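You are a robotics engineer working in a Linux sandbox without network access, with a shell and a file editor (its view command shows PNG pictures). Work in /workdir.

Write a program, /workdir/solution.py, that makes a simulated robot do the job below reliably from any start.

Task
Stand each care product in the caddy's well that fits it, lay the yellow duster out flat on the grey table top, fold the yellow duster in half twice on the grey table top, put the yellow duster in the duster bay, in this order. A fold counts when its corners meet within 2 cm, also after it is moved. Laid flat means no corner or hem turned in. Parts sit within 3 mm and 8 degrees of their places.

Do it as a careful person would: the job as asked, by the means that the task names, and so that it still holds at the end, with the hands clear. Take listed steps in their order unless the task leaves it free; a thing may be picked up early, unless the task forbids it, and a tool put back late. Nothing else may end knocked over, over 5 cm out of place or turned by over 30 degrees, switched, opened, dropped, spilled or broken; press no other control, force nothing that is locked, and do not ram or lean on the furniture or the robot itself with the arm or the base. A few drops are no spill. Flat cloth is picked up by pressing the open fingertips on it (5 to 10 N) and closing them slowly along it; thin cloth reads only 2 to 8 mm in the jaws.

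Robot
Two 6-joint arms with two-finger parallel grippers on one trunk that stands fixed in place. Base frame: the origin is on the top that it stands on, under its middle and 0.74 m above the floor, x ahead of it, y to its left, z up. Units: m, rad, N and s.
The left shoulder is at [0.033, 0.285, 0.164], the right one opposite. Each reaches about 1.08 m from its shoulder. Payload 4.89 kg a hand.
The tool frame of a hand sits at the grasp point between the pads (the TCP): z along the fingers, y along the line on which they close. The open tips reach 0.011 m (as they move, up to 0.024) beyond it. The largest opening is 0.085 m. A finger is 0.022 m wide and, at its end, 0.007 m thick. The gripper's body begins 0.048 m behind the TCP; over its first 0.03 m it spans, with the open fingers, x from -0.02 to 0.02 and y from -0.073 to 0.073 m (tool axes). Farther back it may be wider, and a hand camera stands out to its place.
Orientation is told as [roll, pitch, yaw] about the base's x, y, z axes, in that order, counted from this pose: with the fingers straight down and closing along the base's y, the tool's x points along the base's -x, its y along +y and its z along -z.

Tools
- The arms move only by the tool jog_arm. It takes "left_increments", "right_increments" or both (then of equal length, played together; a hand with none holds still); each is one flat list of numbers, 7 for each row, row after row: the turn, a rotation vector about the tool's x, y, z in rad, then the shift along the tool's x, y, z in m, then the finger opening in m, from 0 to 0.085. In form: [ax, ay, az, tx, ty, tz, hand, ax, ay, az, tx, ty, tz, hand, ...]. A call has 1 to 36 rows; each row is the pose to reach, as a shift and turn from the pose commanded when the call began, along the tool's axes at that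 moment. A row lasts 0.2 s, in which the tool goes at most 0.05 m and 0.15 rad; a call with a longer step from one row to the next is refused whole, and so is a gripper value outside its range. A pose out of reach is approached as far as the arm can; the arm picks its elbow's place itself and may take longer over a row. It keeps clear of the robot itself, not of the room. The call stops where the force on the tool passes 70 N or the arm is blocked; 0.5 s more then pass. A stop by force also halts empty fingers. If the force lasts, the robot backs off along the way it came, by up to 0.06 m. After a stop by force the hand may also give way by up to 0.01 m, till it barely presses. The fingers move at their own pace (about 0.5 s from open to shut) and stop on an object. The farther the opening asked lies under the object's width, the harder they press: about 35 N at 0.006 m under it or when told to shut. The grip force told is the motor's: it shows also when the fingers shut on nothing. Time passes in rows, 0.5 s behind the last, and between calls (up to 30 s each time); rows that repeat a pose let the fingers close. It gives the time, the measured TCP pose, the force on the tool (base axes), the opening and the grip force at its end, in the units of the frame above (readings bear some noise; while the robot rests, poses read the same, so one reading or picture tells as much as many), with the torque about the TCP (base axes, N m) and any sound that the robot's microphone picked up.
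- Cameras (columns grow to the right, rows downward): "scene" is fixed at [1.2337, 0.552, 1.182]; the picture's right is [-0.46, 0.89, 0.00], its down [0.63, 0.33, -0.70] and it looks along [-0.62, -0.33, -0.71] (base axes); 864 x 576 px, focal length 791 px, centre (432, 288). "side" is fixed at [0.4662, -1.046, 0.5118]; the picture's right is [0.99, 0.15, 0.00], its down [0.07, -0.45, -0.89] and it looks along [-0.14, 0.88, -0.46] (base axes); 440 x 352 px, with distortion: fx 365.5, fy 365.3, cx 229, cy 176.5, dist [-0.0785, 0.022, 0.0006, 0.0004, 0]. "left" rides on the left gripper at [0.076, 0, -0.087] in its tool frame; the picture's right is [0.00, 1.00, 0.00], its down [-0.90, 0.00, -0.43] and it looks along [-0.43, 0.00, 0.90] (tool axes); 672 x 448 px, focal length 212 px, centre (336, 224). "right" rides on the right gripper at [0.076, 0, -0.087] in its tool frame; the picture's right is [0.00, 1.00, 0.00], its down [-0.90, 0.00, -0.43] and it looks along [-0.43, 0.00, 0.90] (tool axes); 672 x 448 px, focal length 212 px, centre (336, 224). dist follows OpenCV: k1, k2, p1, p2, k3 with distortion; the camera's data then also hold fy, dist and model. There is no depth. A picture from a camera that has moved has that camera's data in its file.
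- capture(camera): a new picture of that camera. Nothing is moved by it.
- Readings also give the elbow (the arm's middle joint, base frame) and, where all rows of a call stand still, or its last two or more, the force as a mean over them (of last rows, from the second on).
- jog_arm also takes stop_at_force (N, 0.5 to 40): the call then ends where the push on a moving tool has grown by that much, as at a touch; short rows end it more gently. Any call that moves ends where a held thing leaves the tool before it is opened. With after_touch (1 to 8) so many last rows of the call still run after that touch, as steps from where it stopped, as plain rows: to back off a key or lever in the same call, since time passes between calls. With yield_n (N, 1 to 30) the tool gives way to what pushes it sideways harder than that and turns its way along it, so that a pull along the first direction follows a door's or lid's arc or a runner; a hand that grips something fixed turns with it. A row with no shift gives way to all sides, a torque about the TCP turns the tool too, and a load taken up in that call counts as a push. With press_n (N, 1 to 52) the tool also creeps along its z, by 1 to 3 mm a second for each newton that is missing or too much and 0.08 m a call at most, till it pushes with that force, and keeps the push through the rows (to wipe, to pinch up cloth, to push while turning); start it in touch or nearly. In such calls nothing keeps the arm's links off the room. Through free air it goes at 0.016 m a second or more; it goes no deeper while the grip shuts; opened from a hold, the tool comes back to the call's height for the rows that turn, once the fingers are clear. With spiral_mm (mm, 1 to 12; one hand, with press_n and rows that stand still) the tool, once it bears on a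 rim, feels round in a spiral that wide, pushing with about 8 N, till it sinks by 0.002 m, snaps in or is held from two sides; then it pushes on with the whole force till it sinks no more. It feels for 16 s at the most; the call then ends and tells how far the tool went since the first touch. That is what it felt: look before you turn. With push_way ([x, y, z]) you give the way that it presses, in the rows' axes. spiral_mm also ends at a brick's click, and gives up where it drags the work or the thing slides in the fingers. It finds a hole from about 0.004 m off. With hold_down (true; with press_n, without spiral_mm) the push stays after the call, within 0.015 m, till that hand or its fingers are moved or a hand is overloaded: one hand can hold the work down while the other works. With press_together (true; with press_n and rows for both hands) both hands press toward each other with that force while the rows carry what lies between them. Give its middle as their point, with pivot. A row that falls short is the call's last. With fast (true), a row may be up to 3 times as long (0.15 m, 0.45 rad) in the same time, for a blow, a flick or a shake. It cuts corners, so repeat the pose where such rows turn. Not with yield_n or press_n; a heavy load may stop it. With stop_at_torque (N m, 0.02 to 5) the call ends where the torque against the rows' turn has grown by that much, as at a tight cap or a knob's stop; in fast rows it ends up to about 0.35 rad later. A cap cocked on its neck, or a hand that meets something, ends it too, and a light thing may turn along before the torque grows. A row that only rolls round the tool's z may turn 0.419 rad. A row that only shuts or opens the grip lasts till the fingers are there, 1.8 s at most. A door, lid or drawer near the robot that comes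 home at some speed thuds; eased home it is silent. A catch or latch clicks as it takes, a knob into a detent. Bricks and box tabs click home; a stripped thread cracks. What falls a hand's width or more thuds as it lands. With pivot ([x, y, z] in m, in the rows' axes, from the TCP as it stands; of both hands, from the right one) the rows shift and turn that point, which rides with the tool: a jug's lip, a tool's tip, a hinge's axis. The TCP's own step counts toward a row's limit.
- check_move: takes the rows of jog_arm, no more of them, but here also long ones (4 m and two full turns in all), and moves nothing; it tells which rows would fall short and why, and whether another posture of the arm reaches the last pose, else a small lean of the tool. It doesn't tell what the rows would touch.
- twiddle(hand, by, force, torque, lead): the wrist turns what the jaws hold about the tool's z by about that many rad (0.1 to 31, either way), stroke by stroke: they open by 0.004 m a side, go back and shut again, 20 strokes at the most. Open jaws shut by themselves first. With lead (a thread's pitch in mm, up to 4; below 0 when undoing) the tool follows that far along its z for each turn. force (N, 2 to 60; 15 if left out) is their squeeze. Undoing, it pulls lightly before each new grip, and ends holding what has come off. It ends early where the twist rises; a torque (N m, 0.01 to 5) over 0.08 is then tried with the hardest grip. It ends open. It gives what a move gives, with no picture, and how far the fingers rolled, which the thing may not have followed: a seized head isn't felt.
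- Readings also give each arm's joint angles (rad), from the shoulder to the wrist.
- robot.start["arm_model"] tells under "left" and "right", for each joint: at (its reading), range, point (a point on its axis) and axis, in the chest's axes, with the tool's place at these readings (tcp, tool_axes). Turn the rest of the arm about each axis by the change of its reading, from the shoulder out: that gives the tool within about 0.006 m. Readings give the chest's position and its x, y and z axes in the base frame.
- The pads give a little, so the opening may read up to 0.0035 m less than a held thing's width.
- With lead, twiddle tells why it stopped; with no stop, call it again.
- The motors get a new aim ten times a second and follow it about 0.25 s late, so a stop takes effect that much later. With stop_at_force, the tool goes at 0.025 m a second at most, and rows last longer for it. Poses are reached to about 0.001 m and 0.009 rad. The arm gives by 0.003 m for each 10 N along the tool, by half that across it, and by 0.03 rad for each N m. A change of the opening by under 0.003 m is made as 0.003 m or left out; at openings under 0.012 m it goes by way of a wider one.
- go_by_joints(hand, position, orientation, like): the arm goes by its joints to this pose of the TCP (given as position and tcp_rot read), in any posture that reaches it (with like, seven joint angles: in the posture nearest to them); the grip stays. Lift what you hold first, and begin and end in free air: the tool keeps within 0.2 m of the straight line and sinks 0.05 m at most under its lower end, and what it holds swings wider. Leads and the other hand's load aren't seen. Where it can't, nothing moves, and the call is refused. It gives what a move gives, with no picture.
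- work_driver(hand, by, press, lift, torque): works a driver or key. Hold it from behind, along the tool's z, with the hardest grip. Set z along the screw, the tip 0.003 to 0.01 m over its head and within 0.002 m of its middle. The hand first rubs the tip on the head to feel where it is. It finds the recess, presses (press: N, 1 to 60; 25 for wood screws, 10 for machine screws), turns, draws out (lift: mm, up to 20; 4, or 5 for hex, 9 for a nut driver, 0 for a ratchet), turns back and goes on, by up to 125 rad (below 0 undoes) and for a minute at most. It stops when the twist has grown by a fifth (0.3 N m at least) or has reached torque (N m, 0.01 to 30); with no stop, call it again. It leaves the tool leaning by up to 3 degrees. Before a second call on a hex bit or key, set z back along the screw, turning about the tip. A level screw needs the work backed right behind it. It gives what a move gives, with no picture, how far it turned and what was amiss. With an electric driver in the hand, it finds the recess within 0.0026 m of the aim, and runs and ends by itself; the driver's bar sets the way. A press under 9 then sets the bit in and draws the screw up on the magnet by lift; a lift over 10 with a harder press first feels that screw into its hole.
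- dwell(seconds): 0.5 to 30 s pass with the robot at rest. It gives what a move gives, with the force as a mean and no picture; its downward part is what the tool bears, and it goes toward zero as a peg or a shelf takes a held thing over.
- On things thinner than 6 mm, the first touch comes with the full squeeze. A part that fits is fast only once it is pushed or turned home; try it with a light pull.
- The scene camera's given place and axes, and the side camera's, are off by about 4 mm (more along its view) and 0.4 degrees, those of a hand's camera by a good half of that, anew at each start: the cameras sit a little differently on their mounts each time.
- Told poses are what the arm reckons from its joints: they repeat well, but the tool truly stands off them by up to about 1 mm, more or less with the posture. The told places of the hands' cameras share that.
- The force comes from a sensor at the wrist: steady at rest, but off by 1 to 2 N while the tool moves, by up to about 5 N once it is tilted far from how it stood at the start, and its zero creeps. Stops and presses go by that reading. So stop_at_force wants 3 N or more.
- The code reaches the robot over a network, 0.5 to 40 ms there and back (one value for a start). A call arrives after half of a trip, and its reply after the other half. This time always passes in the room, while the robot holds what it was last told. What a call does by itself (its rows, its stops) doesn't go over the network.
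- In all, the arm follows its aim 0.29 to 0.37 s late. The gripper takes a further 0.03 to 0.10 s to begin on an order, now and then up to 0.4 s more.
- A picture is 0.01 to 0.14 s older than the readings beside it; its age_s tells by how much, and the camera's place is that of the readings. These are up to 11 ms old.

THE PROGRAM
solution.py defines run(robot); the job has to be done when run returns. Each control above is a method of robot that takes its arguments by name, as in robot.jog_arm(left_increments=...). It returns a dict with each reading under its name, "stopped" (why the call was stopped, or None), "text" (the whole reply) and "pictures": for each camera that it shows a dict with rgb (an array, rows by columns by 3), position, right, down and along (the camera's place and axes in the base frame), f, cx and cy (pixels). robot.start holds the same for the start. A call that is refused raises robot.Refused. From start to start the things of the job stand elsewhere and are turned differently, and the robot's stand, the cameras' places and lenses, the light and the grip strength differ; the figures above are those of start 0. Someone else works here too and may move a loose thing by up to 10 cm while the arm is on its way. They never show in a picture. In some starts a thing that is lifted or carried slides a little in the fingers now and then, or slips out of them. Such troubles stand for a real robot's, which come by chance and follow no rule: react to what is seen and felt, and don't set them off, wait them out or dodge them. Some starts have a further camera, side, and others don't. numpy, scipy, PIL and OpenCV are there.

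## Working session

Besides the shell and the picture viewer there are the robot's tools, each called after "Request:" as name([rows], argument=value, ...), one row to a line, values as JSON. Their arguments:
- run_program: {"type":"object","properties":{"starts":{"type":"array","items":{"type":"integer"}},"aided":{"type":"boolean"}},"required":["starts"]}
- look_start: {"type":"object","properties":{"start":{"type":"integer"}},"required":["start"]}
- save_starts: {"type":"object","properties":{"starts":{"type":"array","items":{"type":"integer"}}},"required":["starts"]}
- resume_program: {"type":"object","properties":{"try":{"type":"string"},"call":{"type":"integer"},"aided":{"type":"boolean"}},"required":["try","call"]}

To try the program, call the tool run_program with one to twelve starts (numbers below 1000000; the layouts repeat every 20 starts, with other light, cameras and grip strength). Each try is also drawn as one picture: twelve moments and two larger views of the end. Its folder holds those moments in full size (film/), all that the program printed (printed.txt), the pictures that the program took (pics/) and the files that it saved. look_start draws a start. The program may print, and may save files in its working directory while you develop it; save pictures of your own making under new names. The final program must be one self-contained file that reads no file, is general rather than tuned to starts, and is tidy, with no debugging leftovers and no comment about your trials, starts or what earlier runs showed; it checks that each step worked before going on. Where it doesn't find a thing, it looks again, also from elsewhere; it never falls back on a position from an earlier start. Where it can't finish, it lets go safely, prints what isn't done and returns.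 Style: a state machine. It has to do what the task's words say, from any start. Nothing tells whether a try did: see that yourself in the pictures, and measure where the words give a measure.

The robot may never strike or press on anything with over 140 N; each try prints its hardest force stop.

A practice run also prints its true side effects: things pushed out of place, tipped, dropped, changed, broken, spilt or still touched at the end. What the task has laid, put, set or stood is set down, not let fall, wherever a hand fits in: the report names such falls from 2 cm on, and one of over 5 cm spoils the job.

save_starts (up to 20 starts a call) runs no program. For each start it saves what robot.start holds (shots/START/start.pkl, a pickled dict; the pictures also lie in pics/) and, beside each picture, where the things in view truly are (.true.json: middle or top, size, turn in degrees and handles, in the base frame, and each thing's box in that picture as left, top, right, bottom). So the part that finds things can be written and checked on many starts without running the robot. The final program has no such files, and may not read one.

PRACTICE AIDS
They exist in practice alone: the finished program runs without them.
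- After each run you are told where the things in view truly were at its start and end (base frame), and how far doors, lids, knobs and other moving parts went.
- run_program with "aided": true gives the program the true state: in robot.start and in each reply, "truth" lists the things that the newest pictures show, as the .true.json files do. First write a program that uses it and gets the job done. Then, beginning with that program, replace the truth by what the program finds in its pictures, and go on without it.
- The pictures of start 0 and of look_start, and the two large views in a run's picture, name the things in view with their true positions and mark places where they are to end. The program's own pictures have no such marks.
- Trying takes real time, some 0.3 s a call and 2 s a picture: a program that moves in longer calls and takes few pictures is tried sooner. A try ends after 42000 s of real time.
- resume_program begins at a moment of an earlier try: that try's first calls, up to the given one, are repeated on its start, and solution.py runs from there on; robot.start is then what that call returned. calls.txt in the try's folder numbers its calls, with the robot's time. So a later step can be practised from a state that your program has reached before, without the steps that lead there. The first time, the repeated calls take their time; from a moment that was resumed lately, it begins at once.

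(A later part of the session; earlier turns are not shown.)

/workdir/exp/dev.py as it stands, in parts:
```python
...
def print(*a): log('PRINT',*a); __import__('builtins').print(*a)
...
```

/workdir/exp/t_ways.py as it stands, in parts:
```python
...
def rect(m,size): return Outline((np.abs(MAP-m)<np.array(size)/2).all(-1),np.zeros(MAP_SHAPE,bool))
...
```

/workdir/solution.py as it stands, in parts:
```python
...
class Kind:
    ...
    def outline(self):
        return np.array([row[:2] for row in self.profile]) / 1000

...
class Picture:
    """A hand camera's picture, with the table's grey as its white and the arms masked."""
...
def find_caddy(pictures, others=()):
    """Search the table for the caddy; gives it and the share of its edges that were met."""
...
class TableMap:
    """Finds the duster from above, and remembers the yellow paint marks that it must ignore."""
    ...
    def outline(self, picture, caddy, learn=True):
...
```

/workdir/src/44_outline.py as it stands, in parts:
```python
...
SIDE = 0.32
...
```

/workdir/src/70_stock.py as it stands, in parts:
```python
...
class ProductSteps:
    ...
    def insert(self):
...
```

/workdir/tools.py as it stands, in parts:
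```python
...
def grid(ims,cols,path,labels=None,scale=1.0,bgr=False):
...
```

View /workdir/runs/086_start1002/film.png

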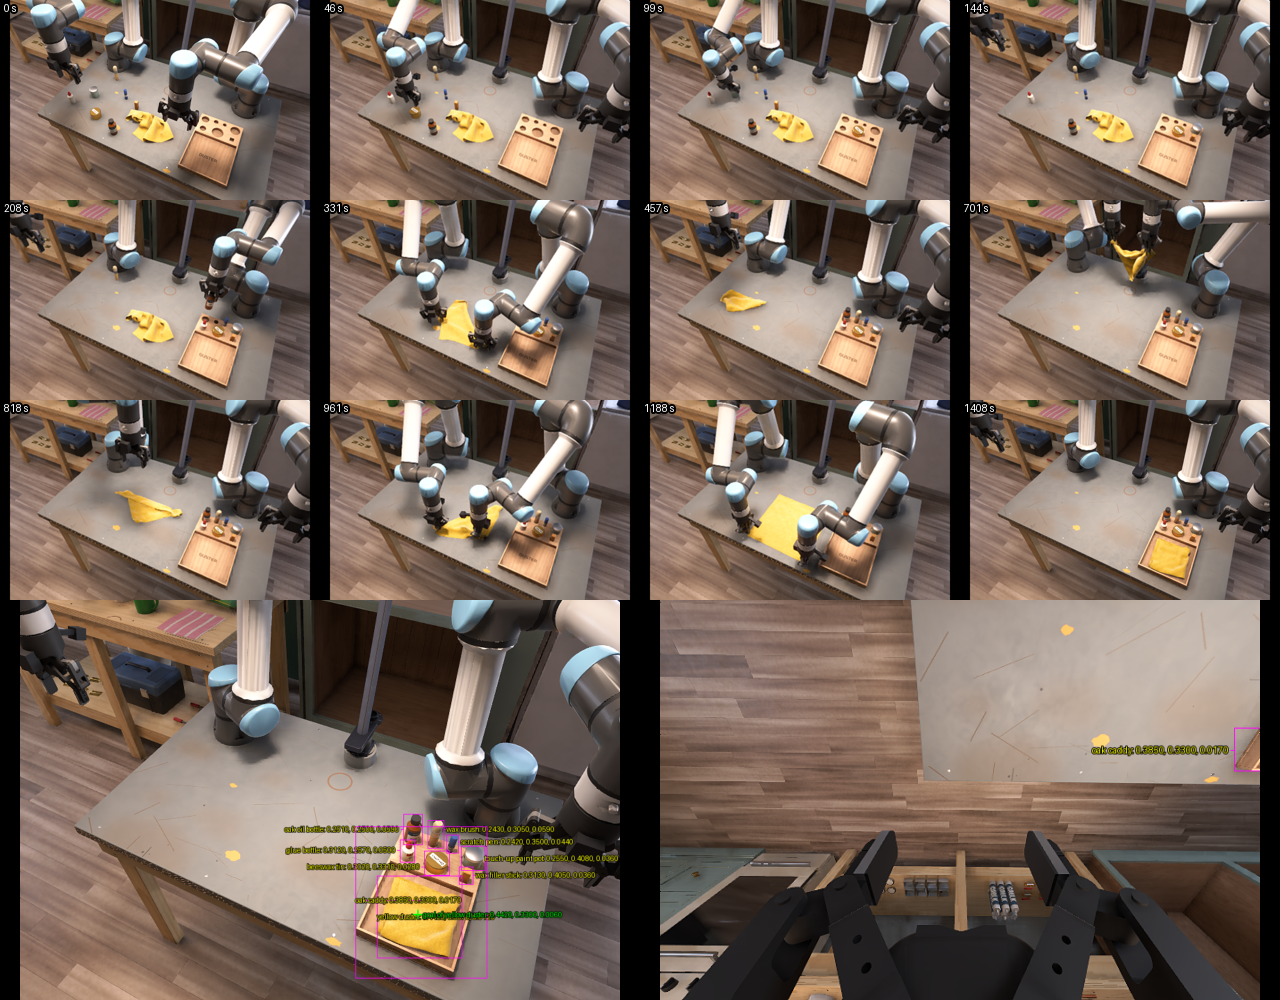

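```bash
cd /workdir && cat tools.py | head -60; cat > exp/stages.py <<'EOF'
import sys,glob,json,cv2,numpy as np
sys.path.insert(0,'/workdir')
import tools
def load(f):
    c=json.load(open(f)); c={k:(np.array(v) if isinstance(v,list) else v) for k,v in c.items()}
    c['rgb']=cv2.imread(f[:-4]+'png')[:,:,::-1].copy(); c['name']=f.split('/')[-1][:-5]; return c
def pics(run): return sorted(glob.glob('/workdir/runs/%s/pics/*.json'%run.replace('_','_start')),key=lambda f:int(f.split('/')[-1].split('_')[0]))
if __name__=='__main__':
    for run in sys.argv[1:]:
        print(run,[(f.split('/')[-1][:-5],round(json.load(open(f))['position'][2],2)) for f in pics(run)[-26:]])
EOF
python3 exp/stages.py 086_1000 086_1002 086_1008
```

```text
import pickle, glob, json, cv2, numpy as np, os, sys
def load(run, pat='*'):
    out=[]
    for f in sorted(glob.glob(f'{run}/pics/{pat}.json')):
        if 'true' in f: continue
        c=json.load(open(f))
        for k in ('position','right','down','along'): c[k]=np.array(c[k])
        c['rgb']=cv2.imread(f[:-5]+'.png')[:,:,::-1].copy(); c['name']=os.path.basename(f)[:-5]
        out.append(c)
    return out
def grid(ims,cols,path,labels=None,scale=1.0,bgr=False):
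    ims=[(i if i.ndim==3 else cv2.cvtColor(i.astype('u1'),cv2.COLOR_GRAY2BGR)) for i in ims]
    ims=[np.ascontiguousarray(i if bgr else i[:,:,::-1]).copy() for i in ims]
    if scale!=1: ims=[cv2.resize(i,None,fx=scale,fy=scale,interpolation=cv2.INTER_AREA if scale<1 else cv2.INTER_CUBIC) for i in ims]
    h=max(i.shape[0] for i in ims); w=max(i.shape[1] for i in ims)
    rows=(len(ims)+cols-1)//cols
    G=np.zeros((rows*h,cols*w,3),'u1')
    for k,i in enumerate(ims):
        if labels: cv2.putText(i,str(labels[k]),(4,16),0,.5,(0,0,255),1,cv2.LINE_AA)
        G[k//cols*h:k//cols*h+i.shape[0],k%cols*w:k%cols*w+i.shape[1]]=i
    cv2.imwrite(path,G)
if __name__=='__main__':
    run=sorted(glob.glob('runs/'+sys.argv[1]+'*'))[0]
    sel=sys.argv[2] if len(sys.argv)>2 else '*'
    cs=[c for s in sel.split(',') for c in load(run,s)]
    cs=[c for c in cs if not c['name'].startswith('000') or sel!='*']
    cs.sort(key=lambda c:c['name'])
    sc=float(sys.argv[3]) if len(sys.argv)>3 else 1; cols=int(sys.argv[4]) if len(sys.argv)>4 else 3
    ims=[c['rgb'] if c['rgb'].shape[1]==672 else cv2.resize(c['rgb'],(672,448),interpolation=cv2.INTER_AREA) for c in cs]
    grid(ims,cols,'v/g.png',[c['name'] for c in cs],sc)
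def proj(c,P):
    Q=np.asarray(P,float)-c['position']; z=Q@c['along']
    return np.stack([c['cx']+c['f']*(Q@c['right'])/z-.5,c['cy']+c['f']*(Q@c['down'])/z-.5],-1)
def rect(c,x0,x1,y0,y1,z,res):
    X,Y=np.meshgrid(np.arange(x0,x1,res),np.arange(y0,y1,res),indexing='ij')
    uv=proj(c,np.stack([X,Y,0*X+z],-1)).astype('f4')
    return cv2.remap(c['rgb'],uv[...,0],uv[...,1],cv2.INTER_CUBIC)
def caps(run,pat='*'):
    out=[]
    for f in sorted(glob.glob(f'{run}/cap_*_{pat}.pkl')):
        c=pickle.load(open(f,'rb')); c['rgb']=cv2.imdecode(c['png'],1)[:,:,::-1].copy(); c['file']=f; out.append(c)
    return out
086_1000 [('189_left', 0.18), ('202_right', 0.47), ('204_left', 0.18), ('210_right', 0.48), ('212_right', 0.18), ('217_right', 0.48), ('220_right', 0.18), ('231_right', 0.48), ('233_right', 0.18), ('238_right', 0.48), ('241_right', 0.18), ('246_right', 0.48), ('248_right', 0.12), ('253_right', 0.23), ('254_left', 0.23), ('259_right', 0.4), ('261_left', 0.18), ('268_right', 0.39), ('270_right', 0.11), ('274_right', 0.22), ('276_left', 0.22), ('281_right', 0.32), ('283_left', 0.18), ('289_right', 0.32), ('291_left', 0.13), ('300_left', 0.32)]
086_1002 [('598_left', 0.18), ('603_right', 0.48), ('605_right', 0.18), ('611_right', 0.47), ('613_right', 0.18), ('623_right', 0.48), ('625_right', 0.18), ('630_right', 0.47), ('632_left', 0.18), ('637_right', 0.48), ('639_right', 0.18), ('646_right', 0.47), ('648_right', 0.13), ('652_right', 0.24), ('653_left', 0.24), ('658_right', 0.39), ('660_left', 0.18), ('666_right', 0.4), ('668_right', 0.12), ('673_right', 0.22), ('674_left', 0.22), ('679_right', 0.32), ('681_right', 0.18), ('686_right', 0.32), ('688_left', 0.13), ('696_left', 0.32)]
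086_1008 [('239_right', 0.18), ('244_right', 0.47), ('247_right', 0.18), ('258_right', 0.47), ('260_right', 0.18), ('265_right', 0.47), ('267_left', 0.18), ('273_right', 0.48), ('275_right', 0.18), ('281_right', 0.47), ('283_right', 0.12), ('288_right', 0.23), ('289_left', 0.24), ('294_right', 0.39), ('296_left', 0.18), ('303_right', 0.4), ('305_right', 0.12), ('313_right', 0.39), ('315_right', 0.12), ('319_right', 0.22), ('320_left', 0.22), ('326_right', 0.31), ('328_right', 0.18), ('333_right', 0.32), ('335_left', 0.13), ('344_left', 0.32)]
```

```bash
cd /workdir && cat > exp/stages2.py <<'EOF'
import sys; sys.path.insert(0,'/workdir/exp')
from stages import *
ims=[];lab=[]
for run in sys.argv[1:]:
    F=pics(run); Z=[json.load(open(f))['position'][2] for f in F]
    hi=[i for i,z in enumerate(Z) if z>.44]; mid=[i for i,z in enumerate(Z) if .36<z<.44 and i>hi[-1]]; lo=[i for i,z in enumerate(Z) if .29<z<.36 and i>mid[-1]]
    for i,half in ((hi[-2],.21),(mid[0],.21),(mid[-1],.21),(lo[0],.12),(lo[-1],.12)):
        c=load(F[i]); T=tools.rect(c,.1,.7,-.4,.6,.003,.002).astype(int)
        m=(T[...,2]<.5*T[...,1])&(T[...,0]>120)&(T[...,1]>.72*T[...,0]); m=cv2.morphologyEx(m.astype('u1'),cv2.MORPH_OPEN,np.ones((15,15),'u1'))
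        x,y=np.argwhere(m).mean(0)*.002+(.1,-.4)
        ims.append(cv2.resize(tools.rect(c,x-half,x+half,y-half,y+half,.004,half/160),(320,320))); lab.append(run[4:]+' '+c['name'])
tools.grid(ims,5,'v/g.png',lab)
EOF
python3 exp/stages2.py 086_1000 086_1001 086_1002 086_1003 && cp v/g.png v/g1.png; python3 exp/stages2.py 086_1004 086_1005 086_1006 086_1007 && cp v/g.png v/g2.png; python3 exp/stages2.py 086_1008 086_1009 086_1010 086_1011 && cp v/g.png v/g3.png
```

```text
(no output)
```

View /workdir/v/g1.png

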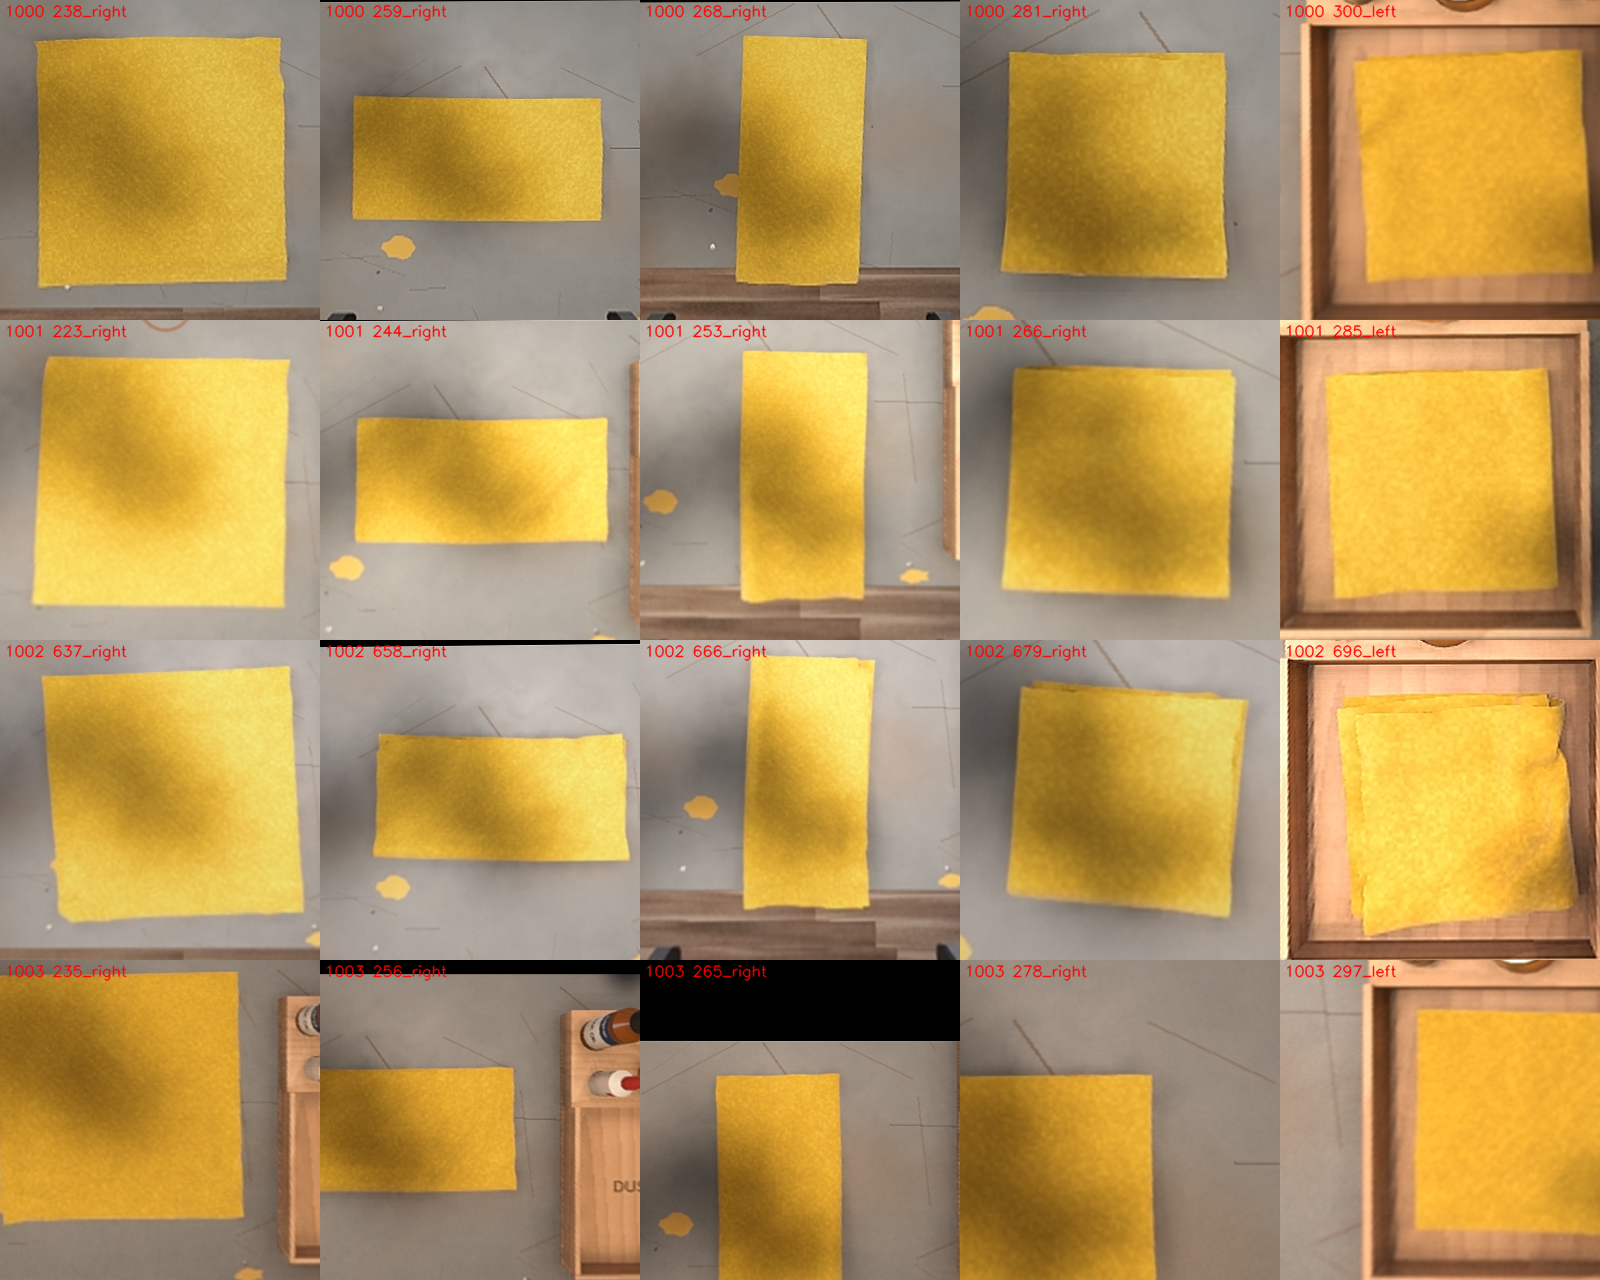

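View /workdir/v/g2.png

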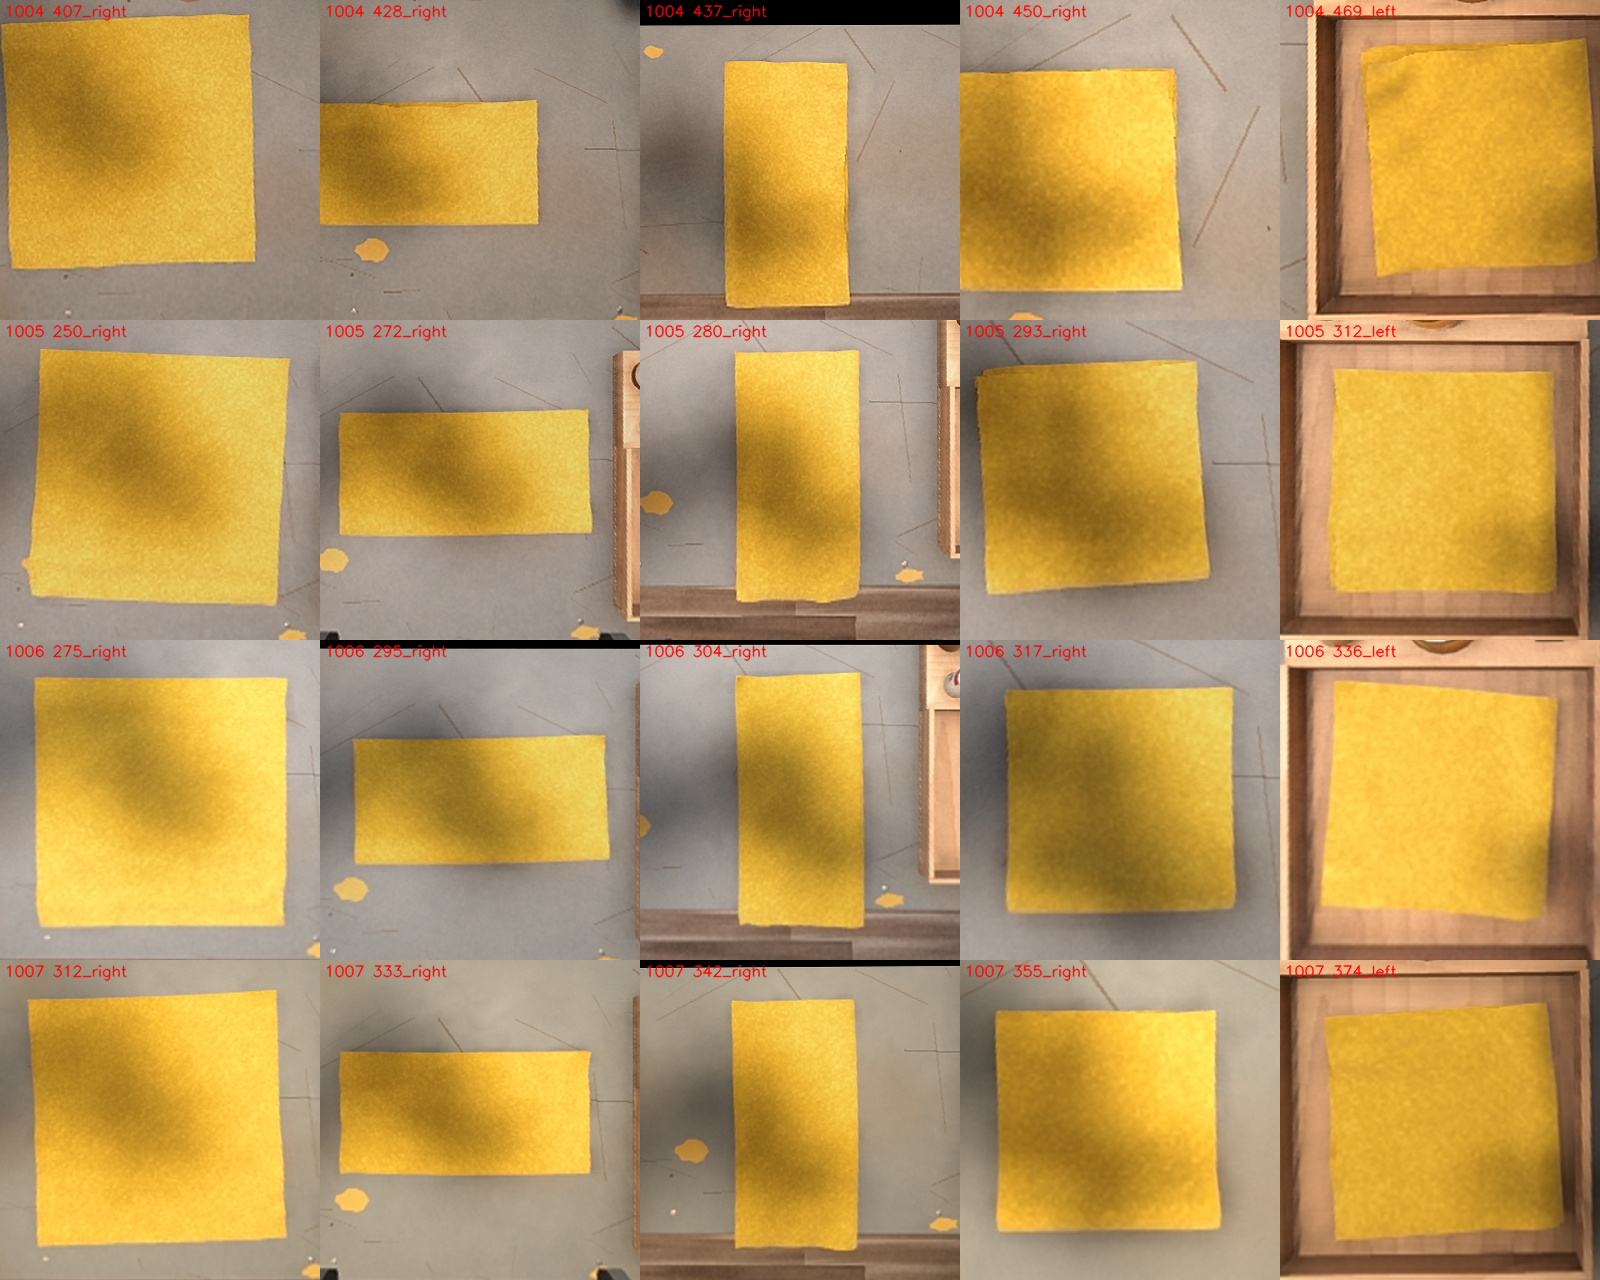

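View /workdir/v/g3.png

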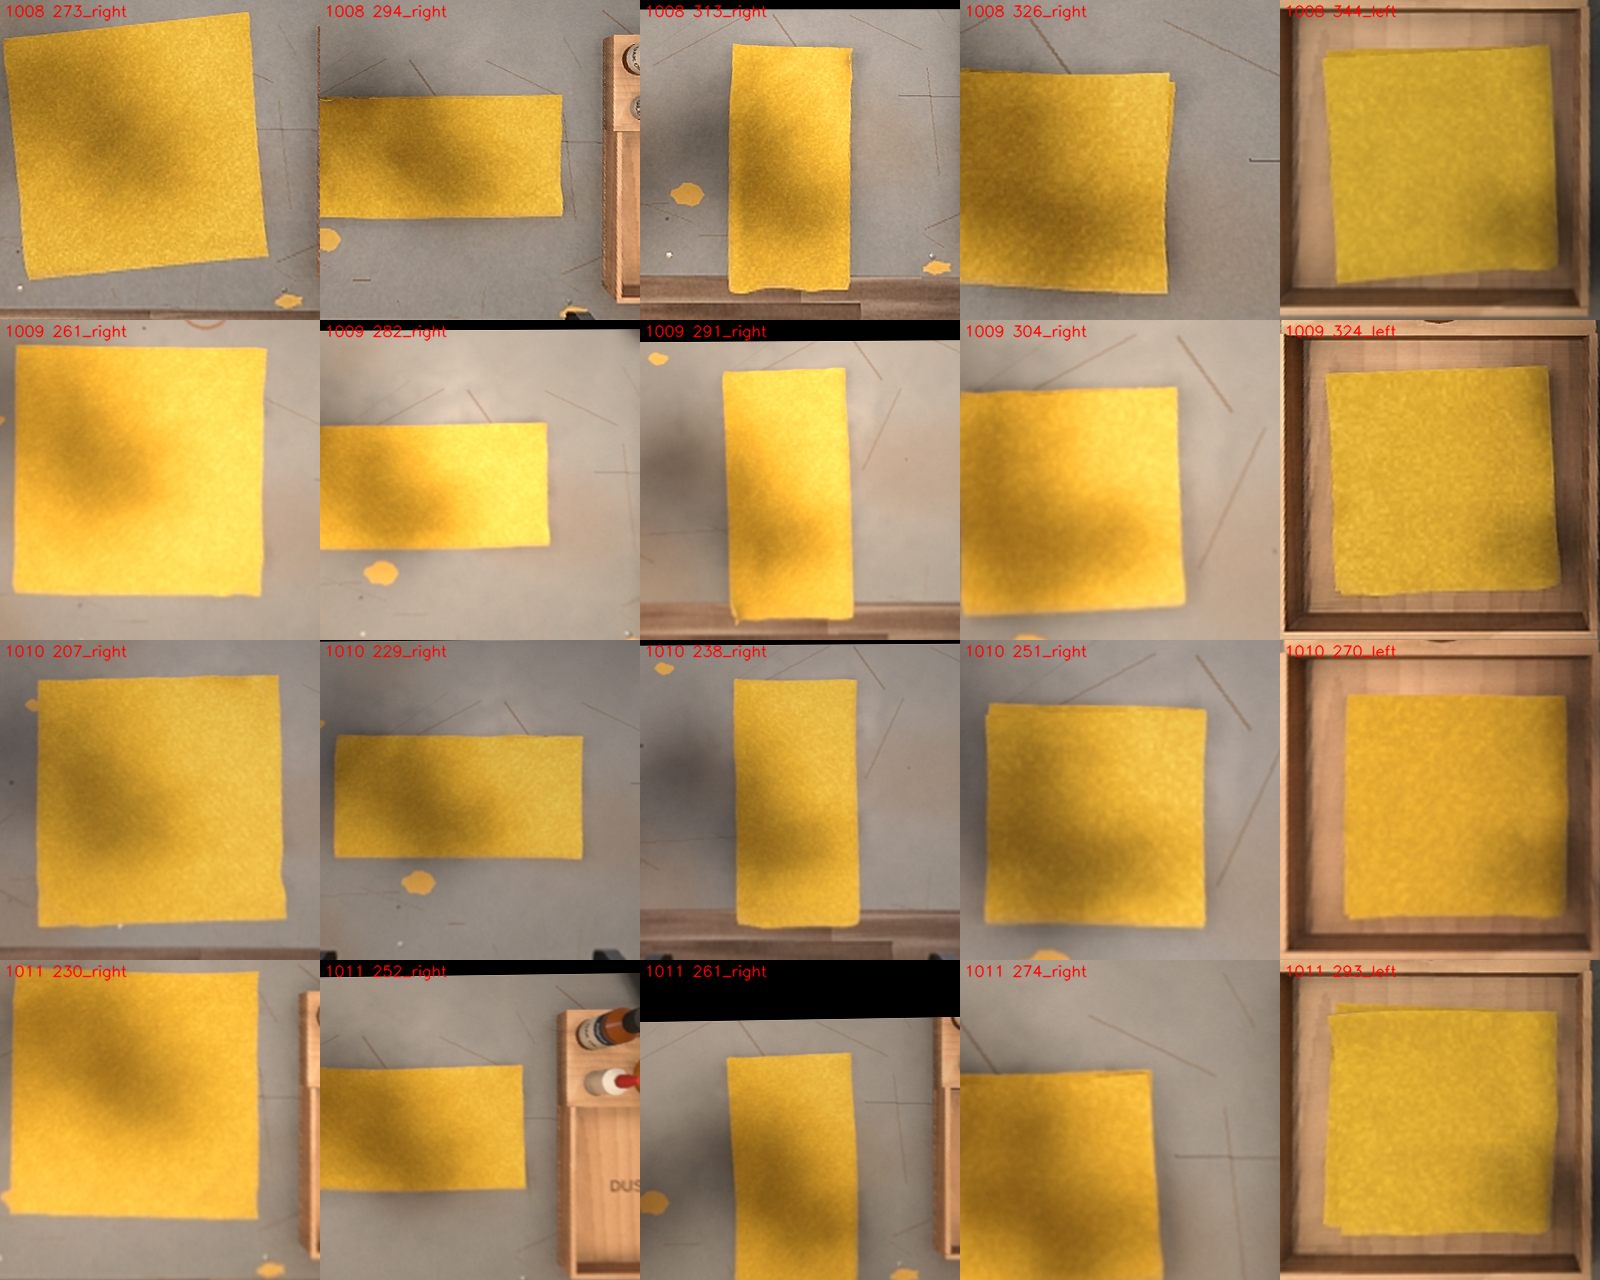

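```bash
cd /workdir && cat > exp/stages3.py <<'EOF'
import sys; sys.path.insert(0,'/workdir/exp')
from stages import *
from solution import *
NOARMS=(np.array([[0,0,-5.]]),np.array([.001]))
def cad_of(run):
    c=[load(f) for f in pics(run)[:8] if 'left' in f and not f.split('/')[-1].startswith('000')][0]
    return find_caddy([Picture(c,NOARMS)])[0]
if __name__=='__main__':
  ims=[];lab=[]
  for run in sys.argv[1:]:
    F=pics(run); Z=[json.load(open(f))['position'][2] for f in F]; cad=cad_of(run); M=TableMap()
    hi=[i for i,z in enumerate(Z) if z>.44]; mid=[i for i,z in enumerate(Z) if .36<z<.44 and i>hi[-1]]; lo=[i for i,z in enumerate(Z) if .29<z<.36 and i>mid[-1]]
    for i in hi[:-2]: M.outline(Picture(load(F[i]),NOARMS),cad)
    out=[]
    for i,half in ((hi[-2],.21),(mid[0],.21),(mid[-1],.21),(lo[0],.12),(lo[-1],.12)):
        c=load(F[i]); o=M.outline(Picture(c,NOARMS),cad); x,y=o.middle
        out.append('%s d%.1f'%((np.sort(o.sides)*1000).round().astype(int).tolist(),o.dent*1000))
        ims.append(cv2.resize(tools.rect(c,x-half,x+half,y-half,y+half,.004,half/160),(320,320))); lab.append(run[4:]+' '+c['name'])
    print(run,' | '.join(out),flush=True)
  tools.grid(ims,5,'v/g.png',lab)
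EOF
python3 exp/stages3.py 086_1000 086_1001 086_1002 086_1005 086_1006 086_1007 086_1010; python3 exp/stages3.py 086_1003 086_1004 086_1008 086_1009 086_1011
```

```text
086_1000 [319, 321, 325, 326] d4.0 | [161, 161, 325, 330] d5.6 | [161, 162, 325, 329] d4.5 | [161, 164, 167, 170] d2.8 | [164, 164, 166, 167] d4.9
086_1001 [320, 323, 325, 329] d5.6 | [159, 163, 327, 332] d4.5 | [162, 164, 321, 332] d6.3 | [165, 169, 169, 171] d4.4 | [162, 163, 164, 165] d4.3
086_1002 [319, 319, 322, 326] d7.6 | [159, 163, 326, 331] d4.0 | [160, 163, 330, 332] d3.1 | [160, 164, 166, 170] d6.4 | [157, 162, 163, 175] d7.3
086_1005 [323, 323, 324, 326] d8.2 | [161, 161, 327, 331] d5.4 | [162, 162, 328, 331] d11.9 | [164, 166, 167, 169] d6.0 | [158, 161, 162, 169] d5.4
086_1006 [323, 326, 327, 331] d5.6 | [164, 164, 329, 336] d4.5 | [164, 164, 327, 337] d4.7 | [166, 168, 169, 171] d3.9 | [161, 164, 164, 165] d5.3
086_1007 [322, 323, 324, 325] d3.7 | [160, 162, 327, 330] d5.1 | [160, 163, 322, 332] d4.5 | [164, 164, 165, 166] d3.8 | [162, 164, 166, 172] d6.5
086_1010 [318, 320, 324, 325] d3.4 | [159, 160, 324, 327] d3.9 | [158, 161, 327, 328] d5.7 | [163, 163, 164, 165] d3.4 | [162, 163, 164, 164] d4.6
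086_1003 [321, 323, 323, 326] d3.9 | [159, 162, 324, 328] d4.0 | [160, 163, 323, 328] d2.7 | [164, 165, 165, 168] d3.7 | [160, 160, 163, 164] d6.1
086_1004 [323, 324, 324, 325] d4.6 | [161, 161, 326, 330] d4.6 | [162, 162, 320, 328] d4.9 | [163, 165, 167, 168] d4.3 | [163, 165, 166, 167] d6.4
086_1008 [317, 318, 321, 324] d4.3 | [159, 160, 321, 327] d4.0 | [159, 160, 320, 325] d4.4 | [159, 164, 167, 167] d3.5 | [162, 165, 167, 171] d3.9
086_1009 [324, 325, 325, 326] d4.7 | [161, 162, 325, 330] d3.8 | [160, 162, 327, 332] d4.4 | [163, 165, 167, 168] d3.9 | [162, 163, 164, 166] d5.0
086_1011 [314, 321, 324, 325] d10.7 | [149, 170, 311, 334] d23.5 | [159, 163, 322, 331] d4.4 | [163, 164, 166, 167] d6.5 | [163, 167, 167, 171] d9.1
```

View /workdir/v/g.png

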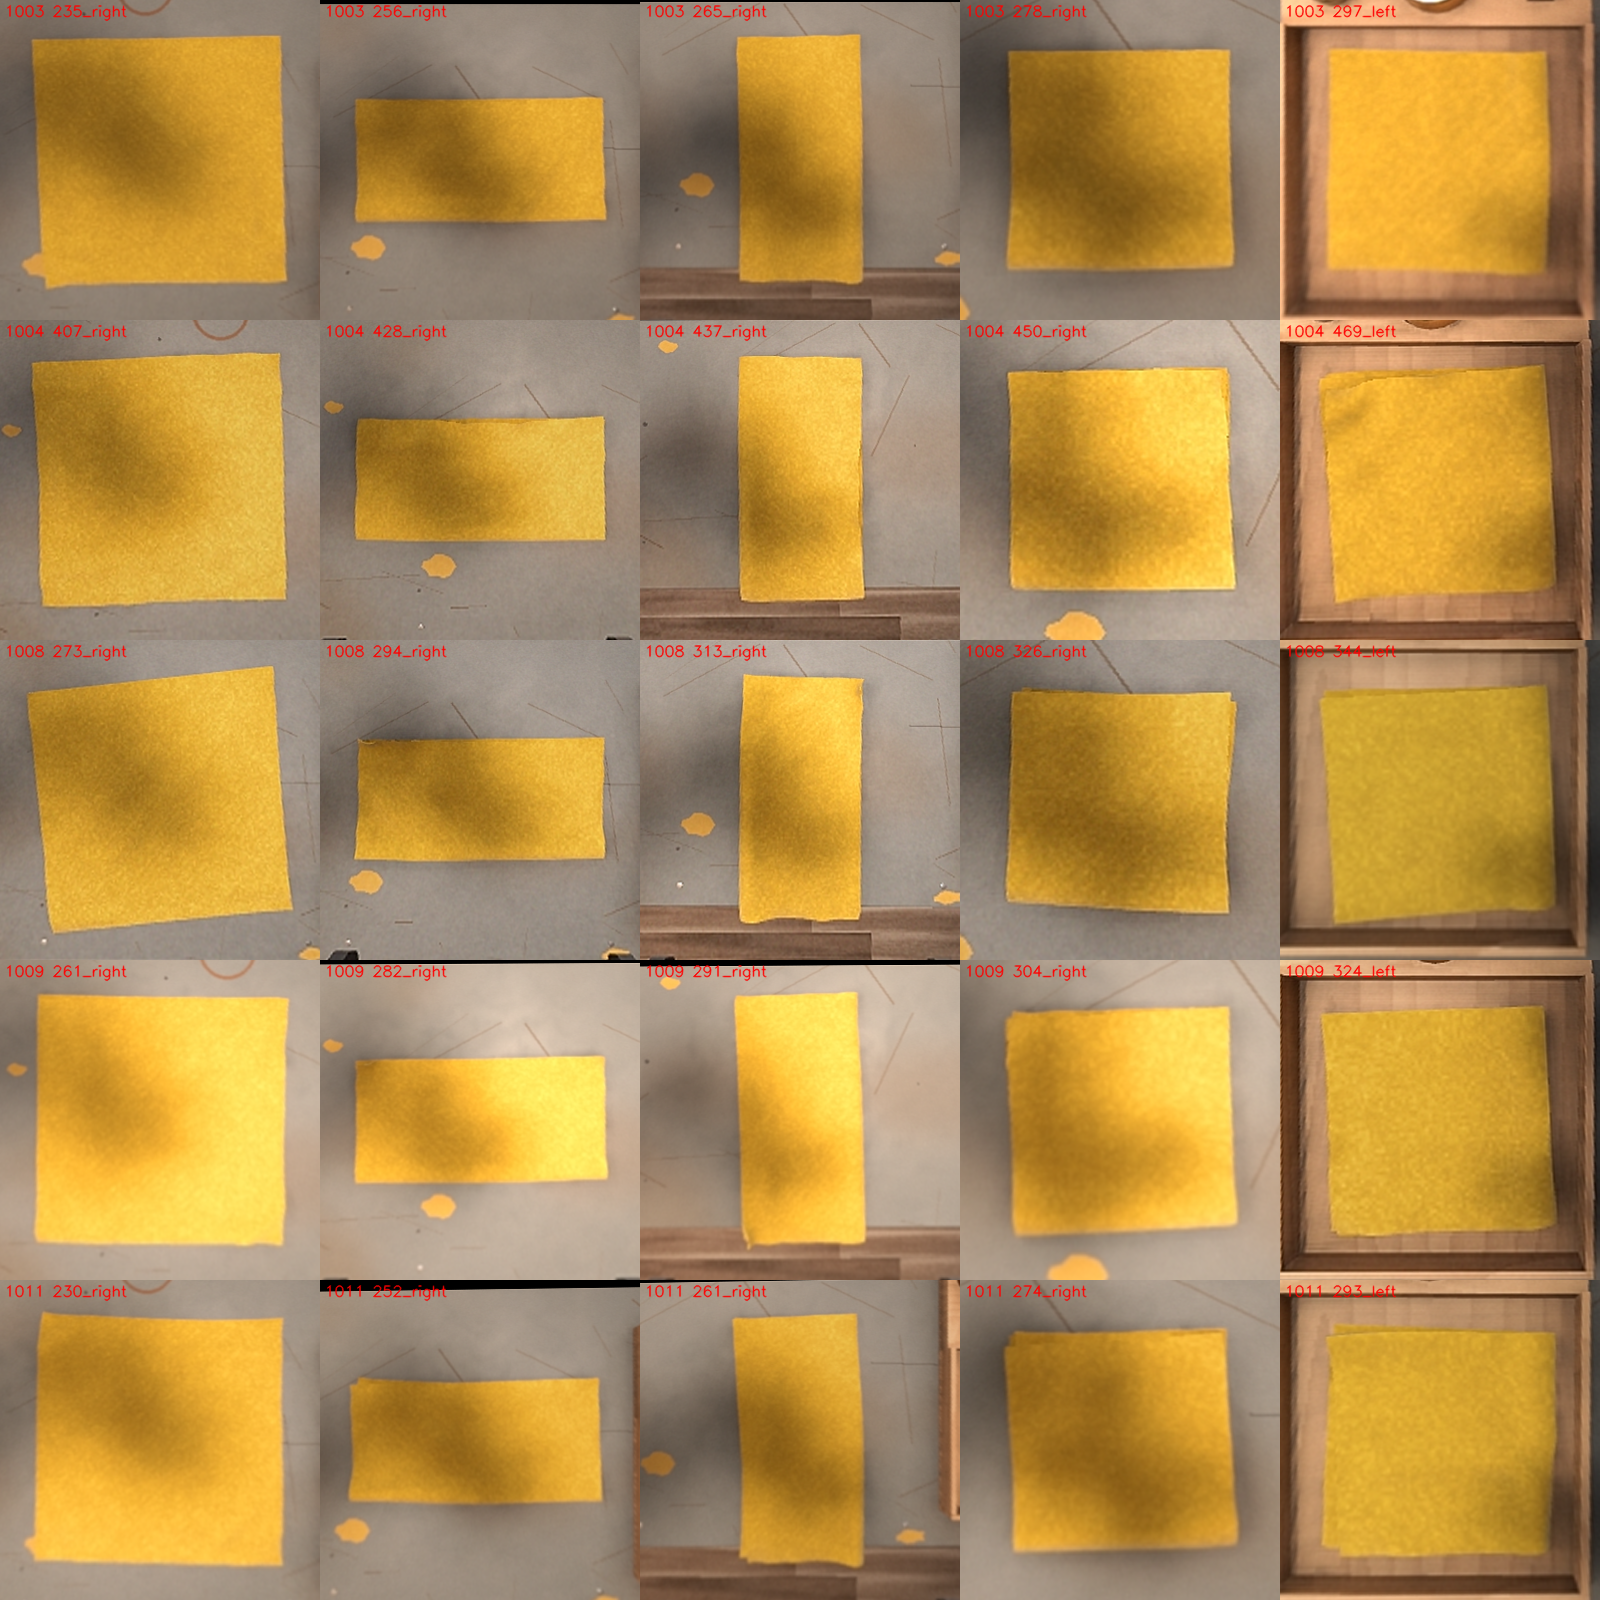

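```bash
cd /workdir && cat > exp/unf.py <<'EOF'
import sys; sys.path.insert(0,'/workdir/exp')
from stages3 import *
run=sys.argv[1]; a,b=int(sys.argv[2]),int(sys.argv[3])
F=[f for f in pics(run)[12:] if json.load(open(f))['position'][2]>.44]; cad=cad_of(run); M=TableMap(); ims=[];lab=[]
for n,f in enumerate(F):
    c=load(f); o=M.outline(Picture(c,NOARMS),cad)
    if not o or not a<=n<b: continue
    T=tools.rect(c,.14,.62,-.48,.22,.004,.0022).copy(); U=lambda p:(int((p[1]+.48)/.0022),int((p[0]-.14)/.0022))
    for k in o.corners: cv2.circle(T,U(k.place),3,(255,0,0),1)
    ims.append(T); lab.append('%d %s %.2f'%(n,c['name'][:3],o.area/SIDE**2))
tools.grid(ims,6,'v/g.png',lab); print(len(F))
EOF
python3 exp/unf.py 086_1002 0 48
```

```text
41
```

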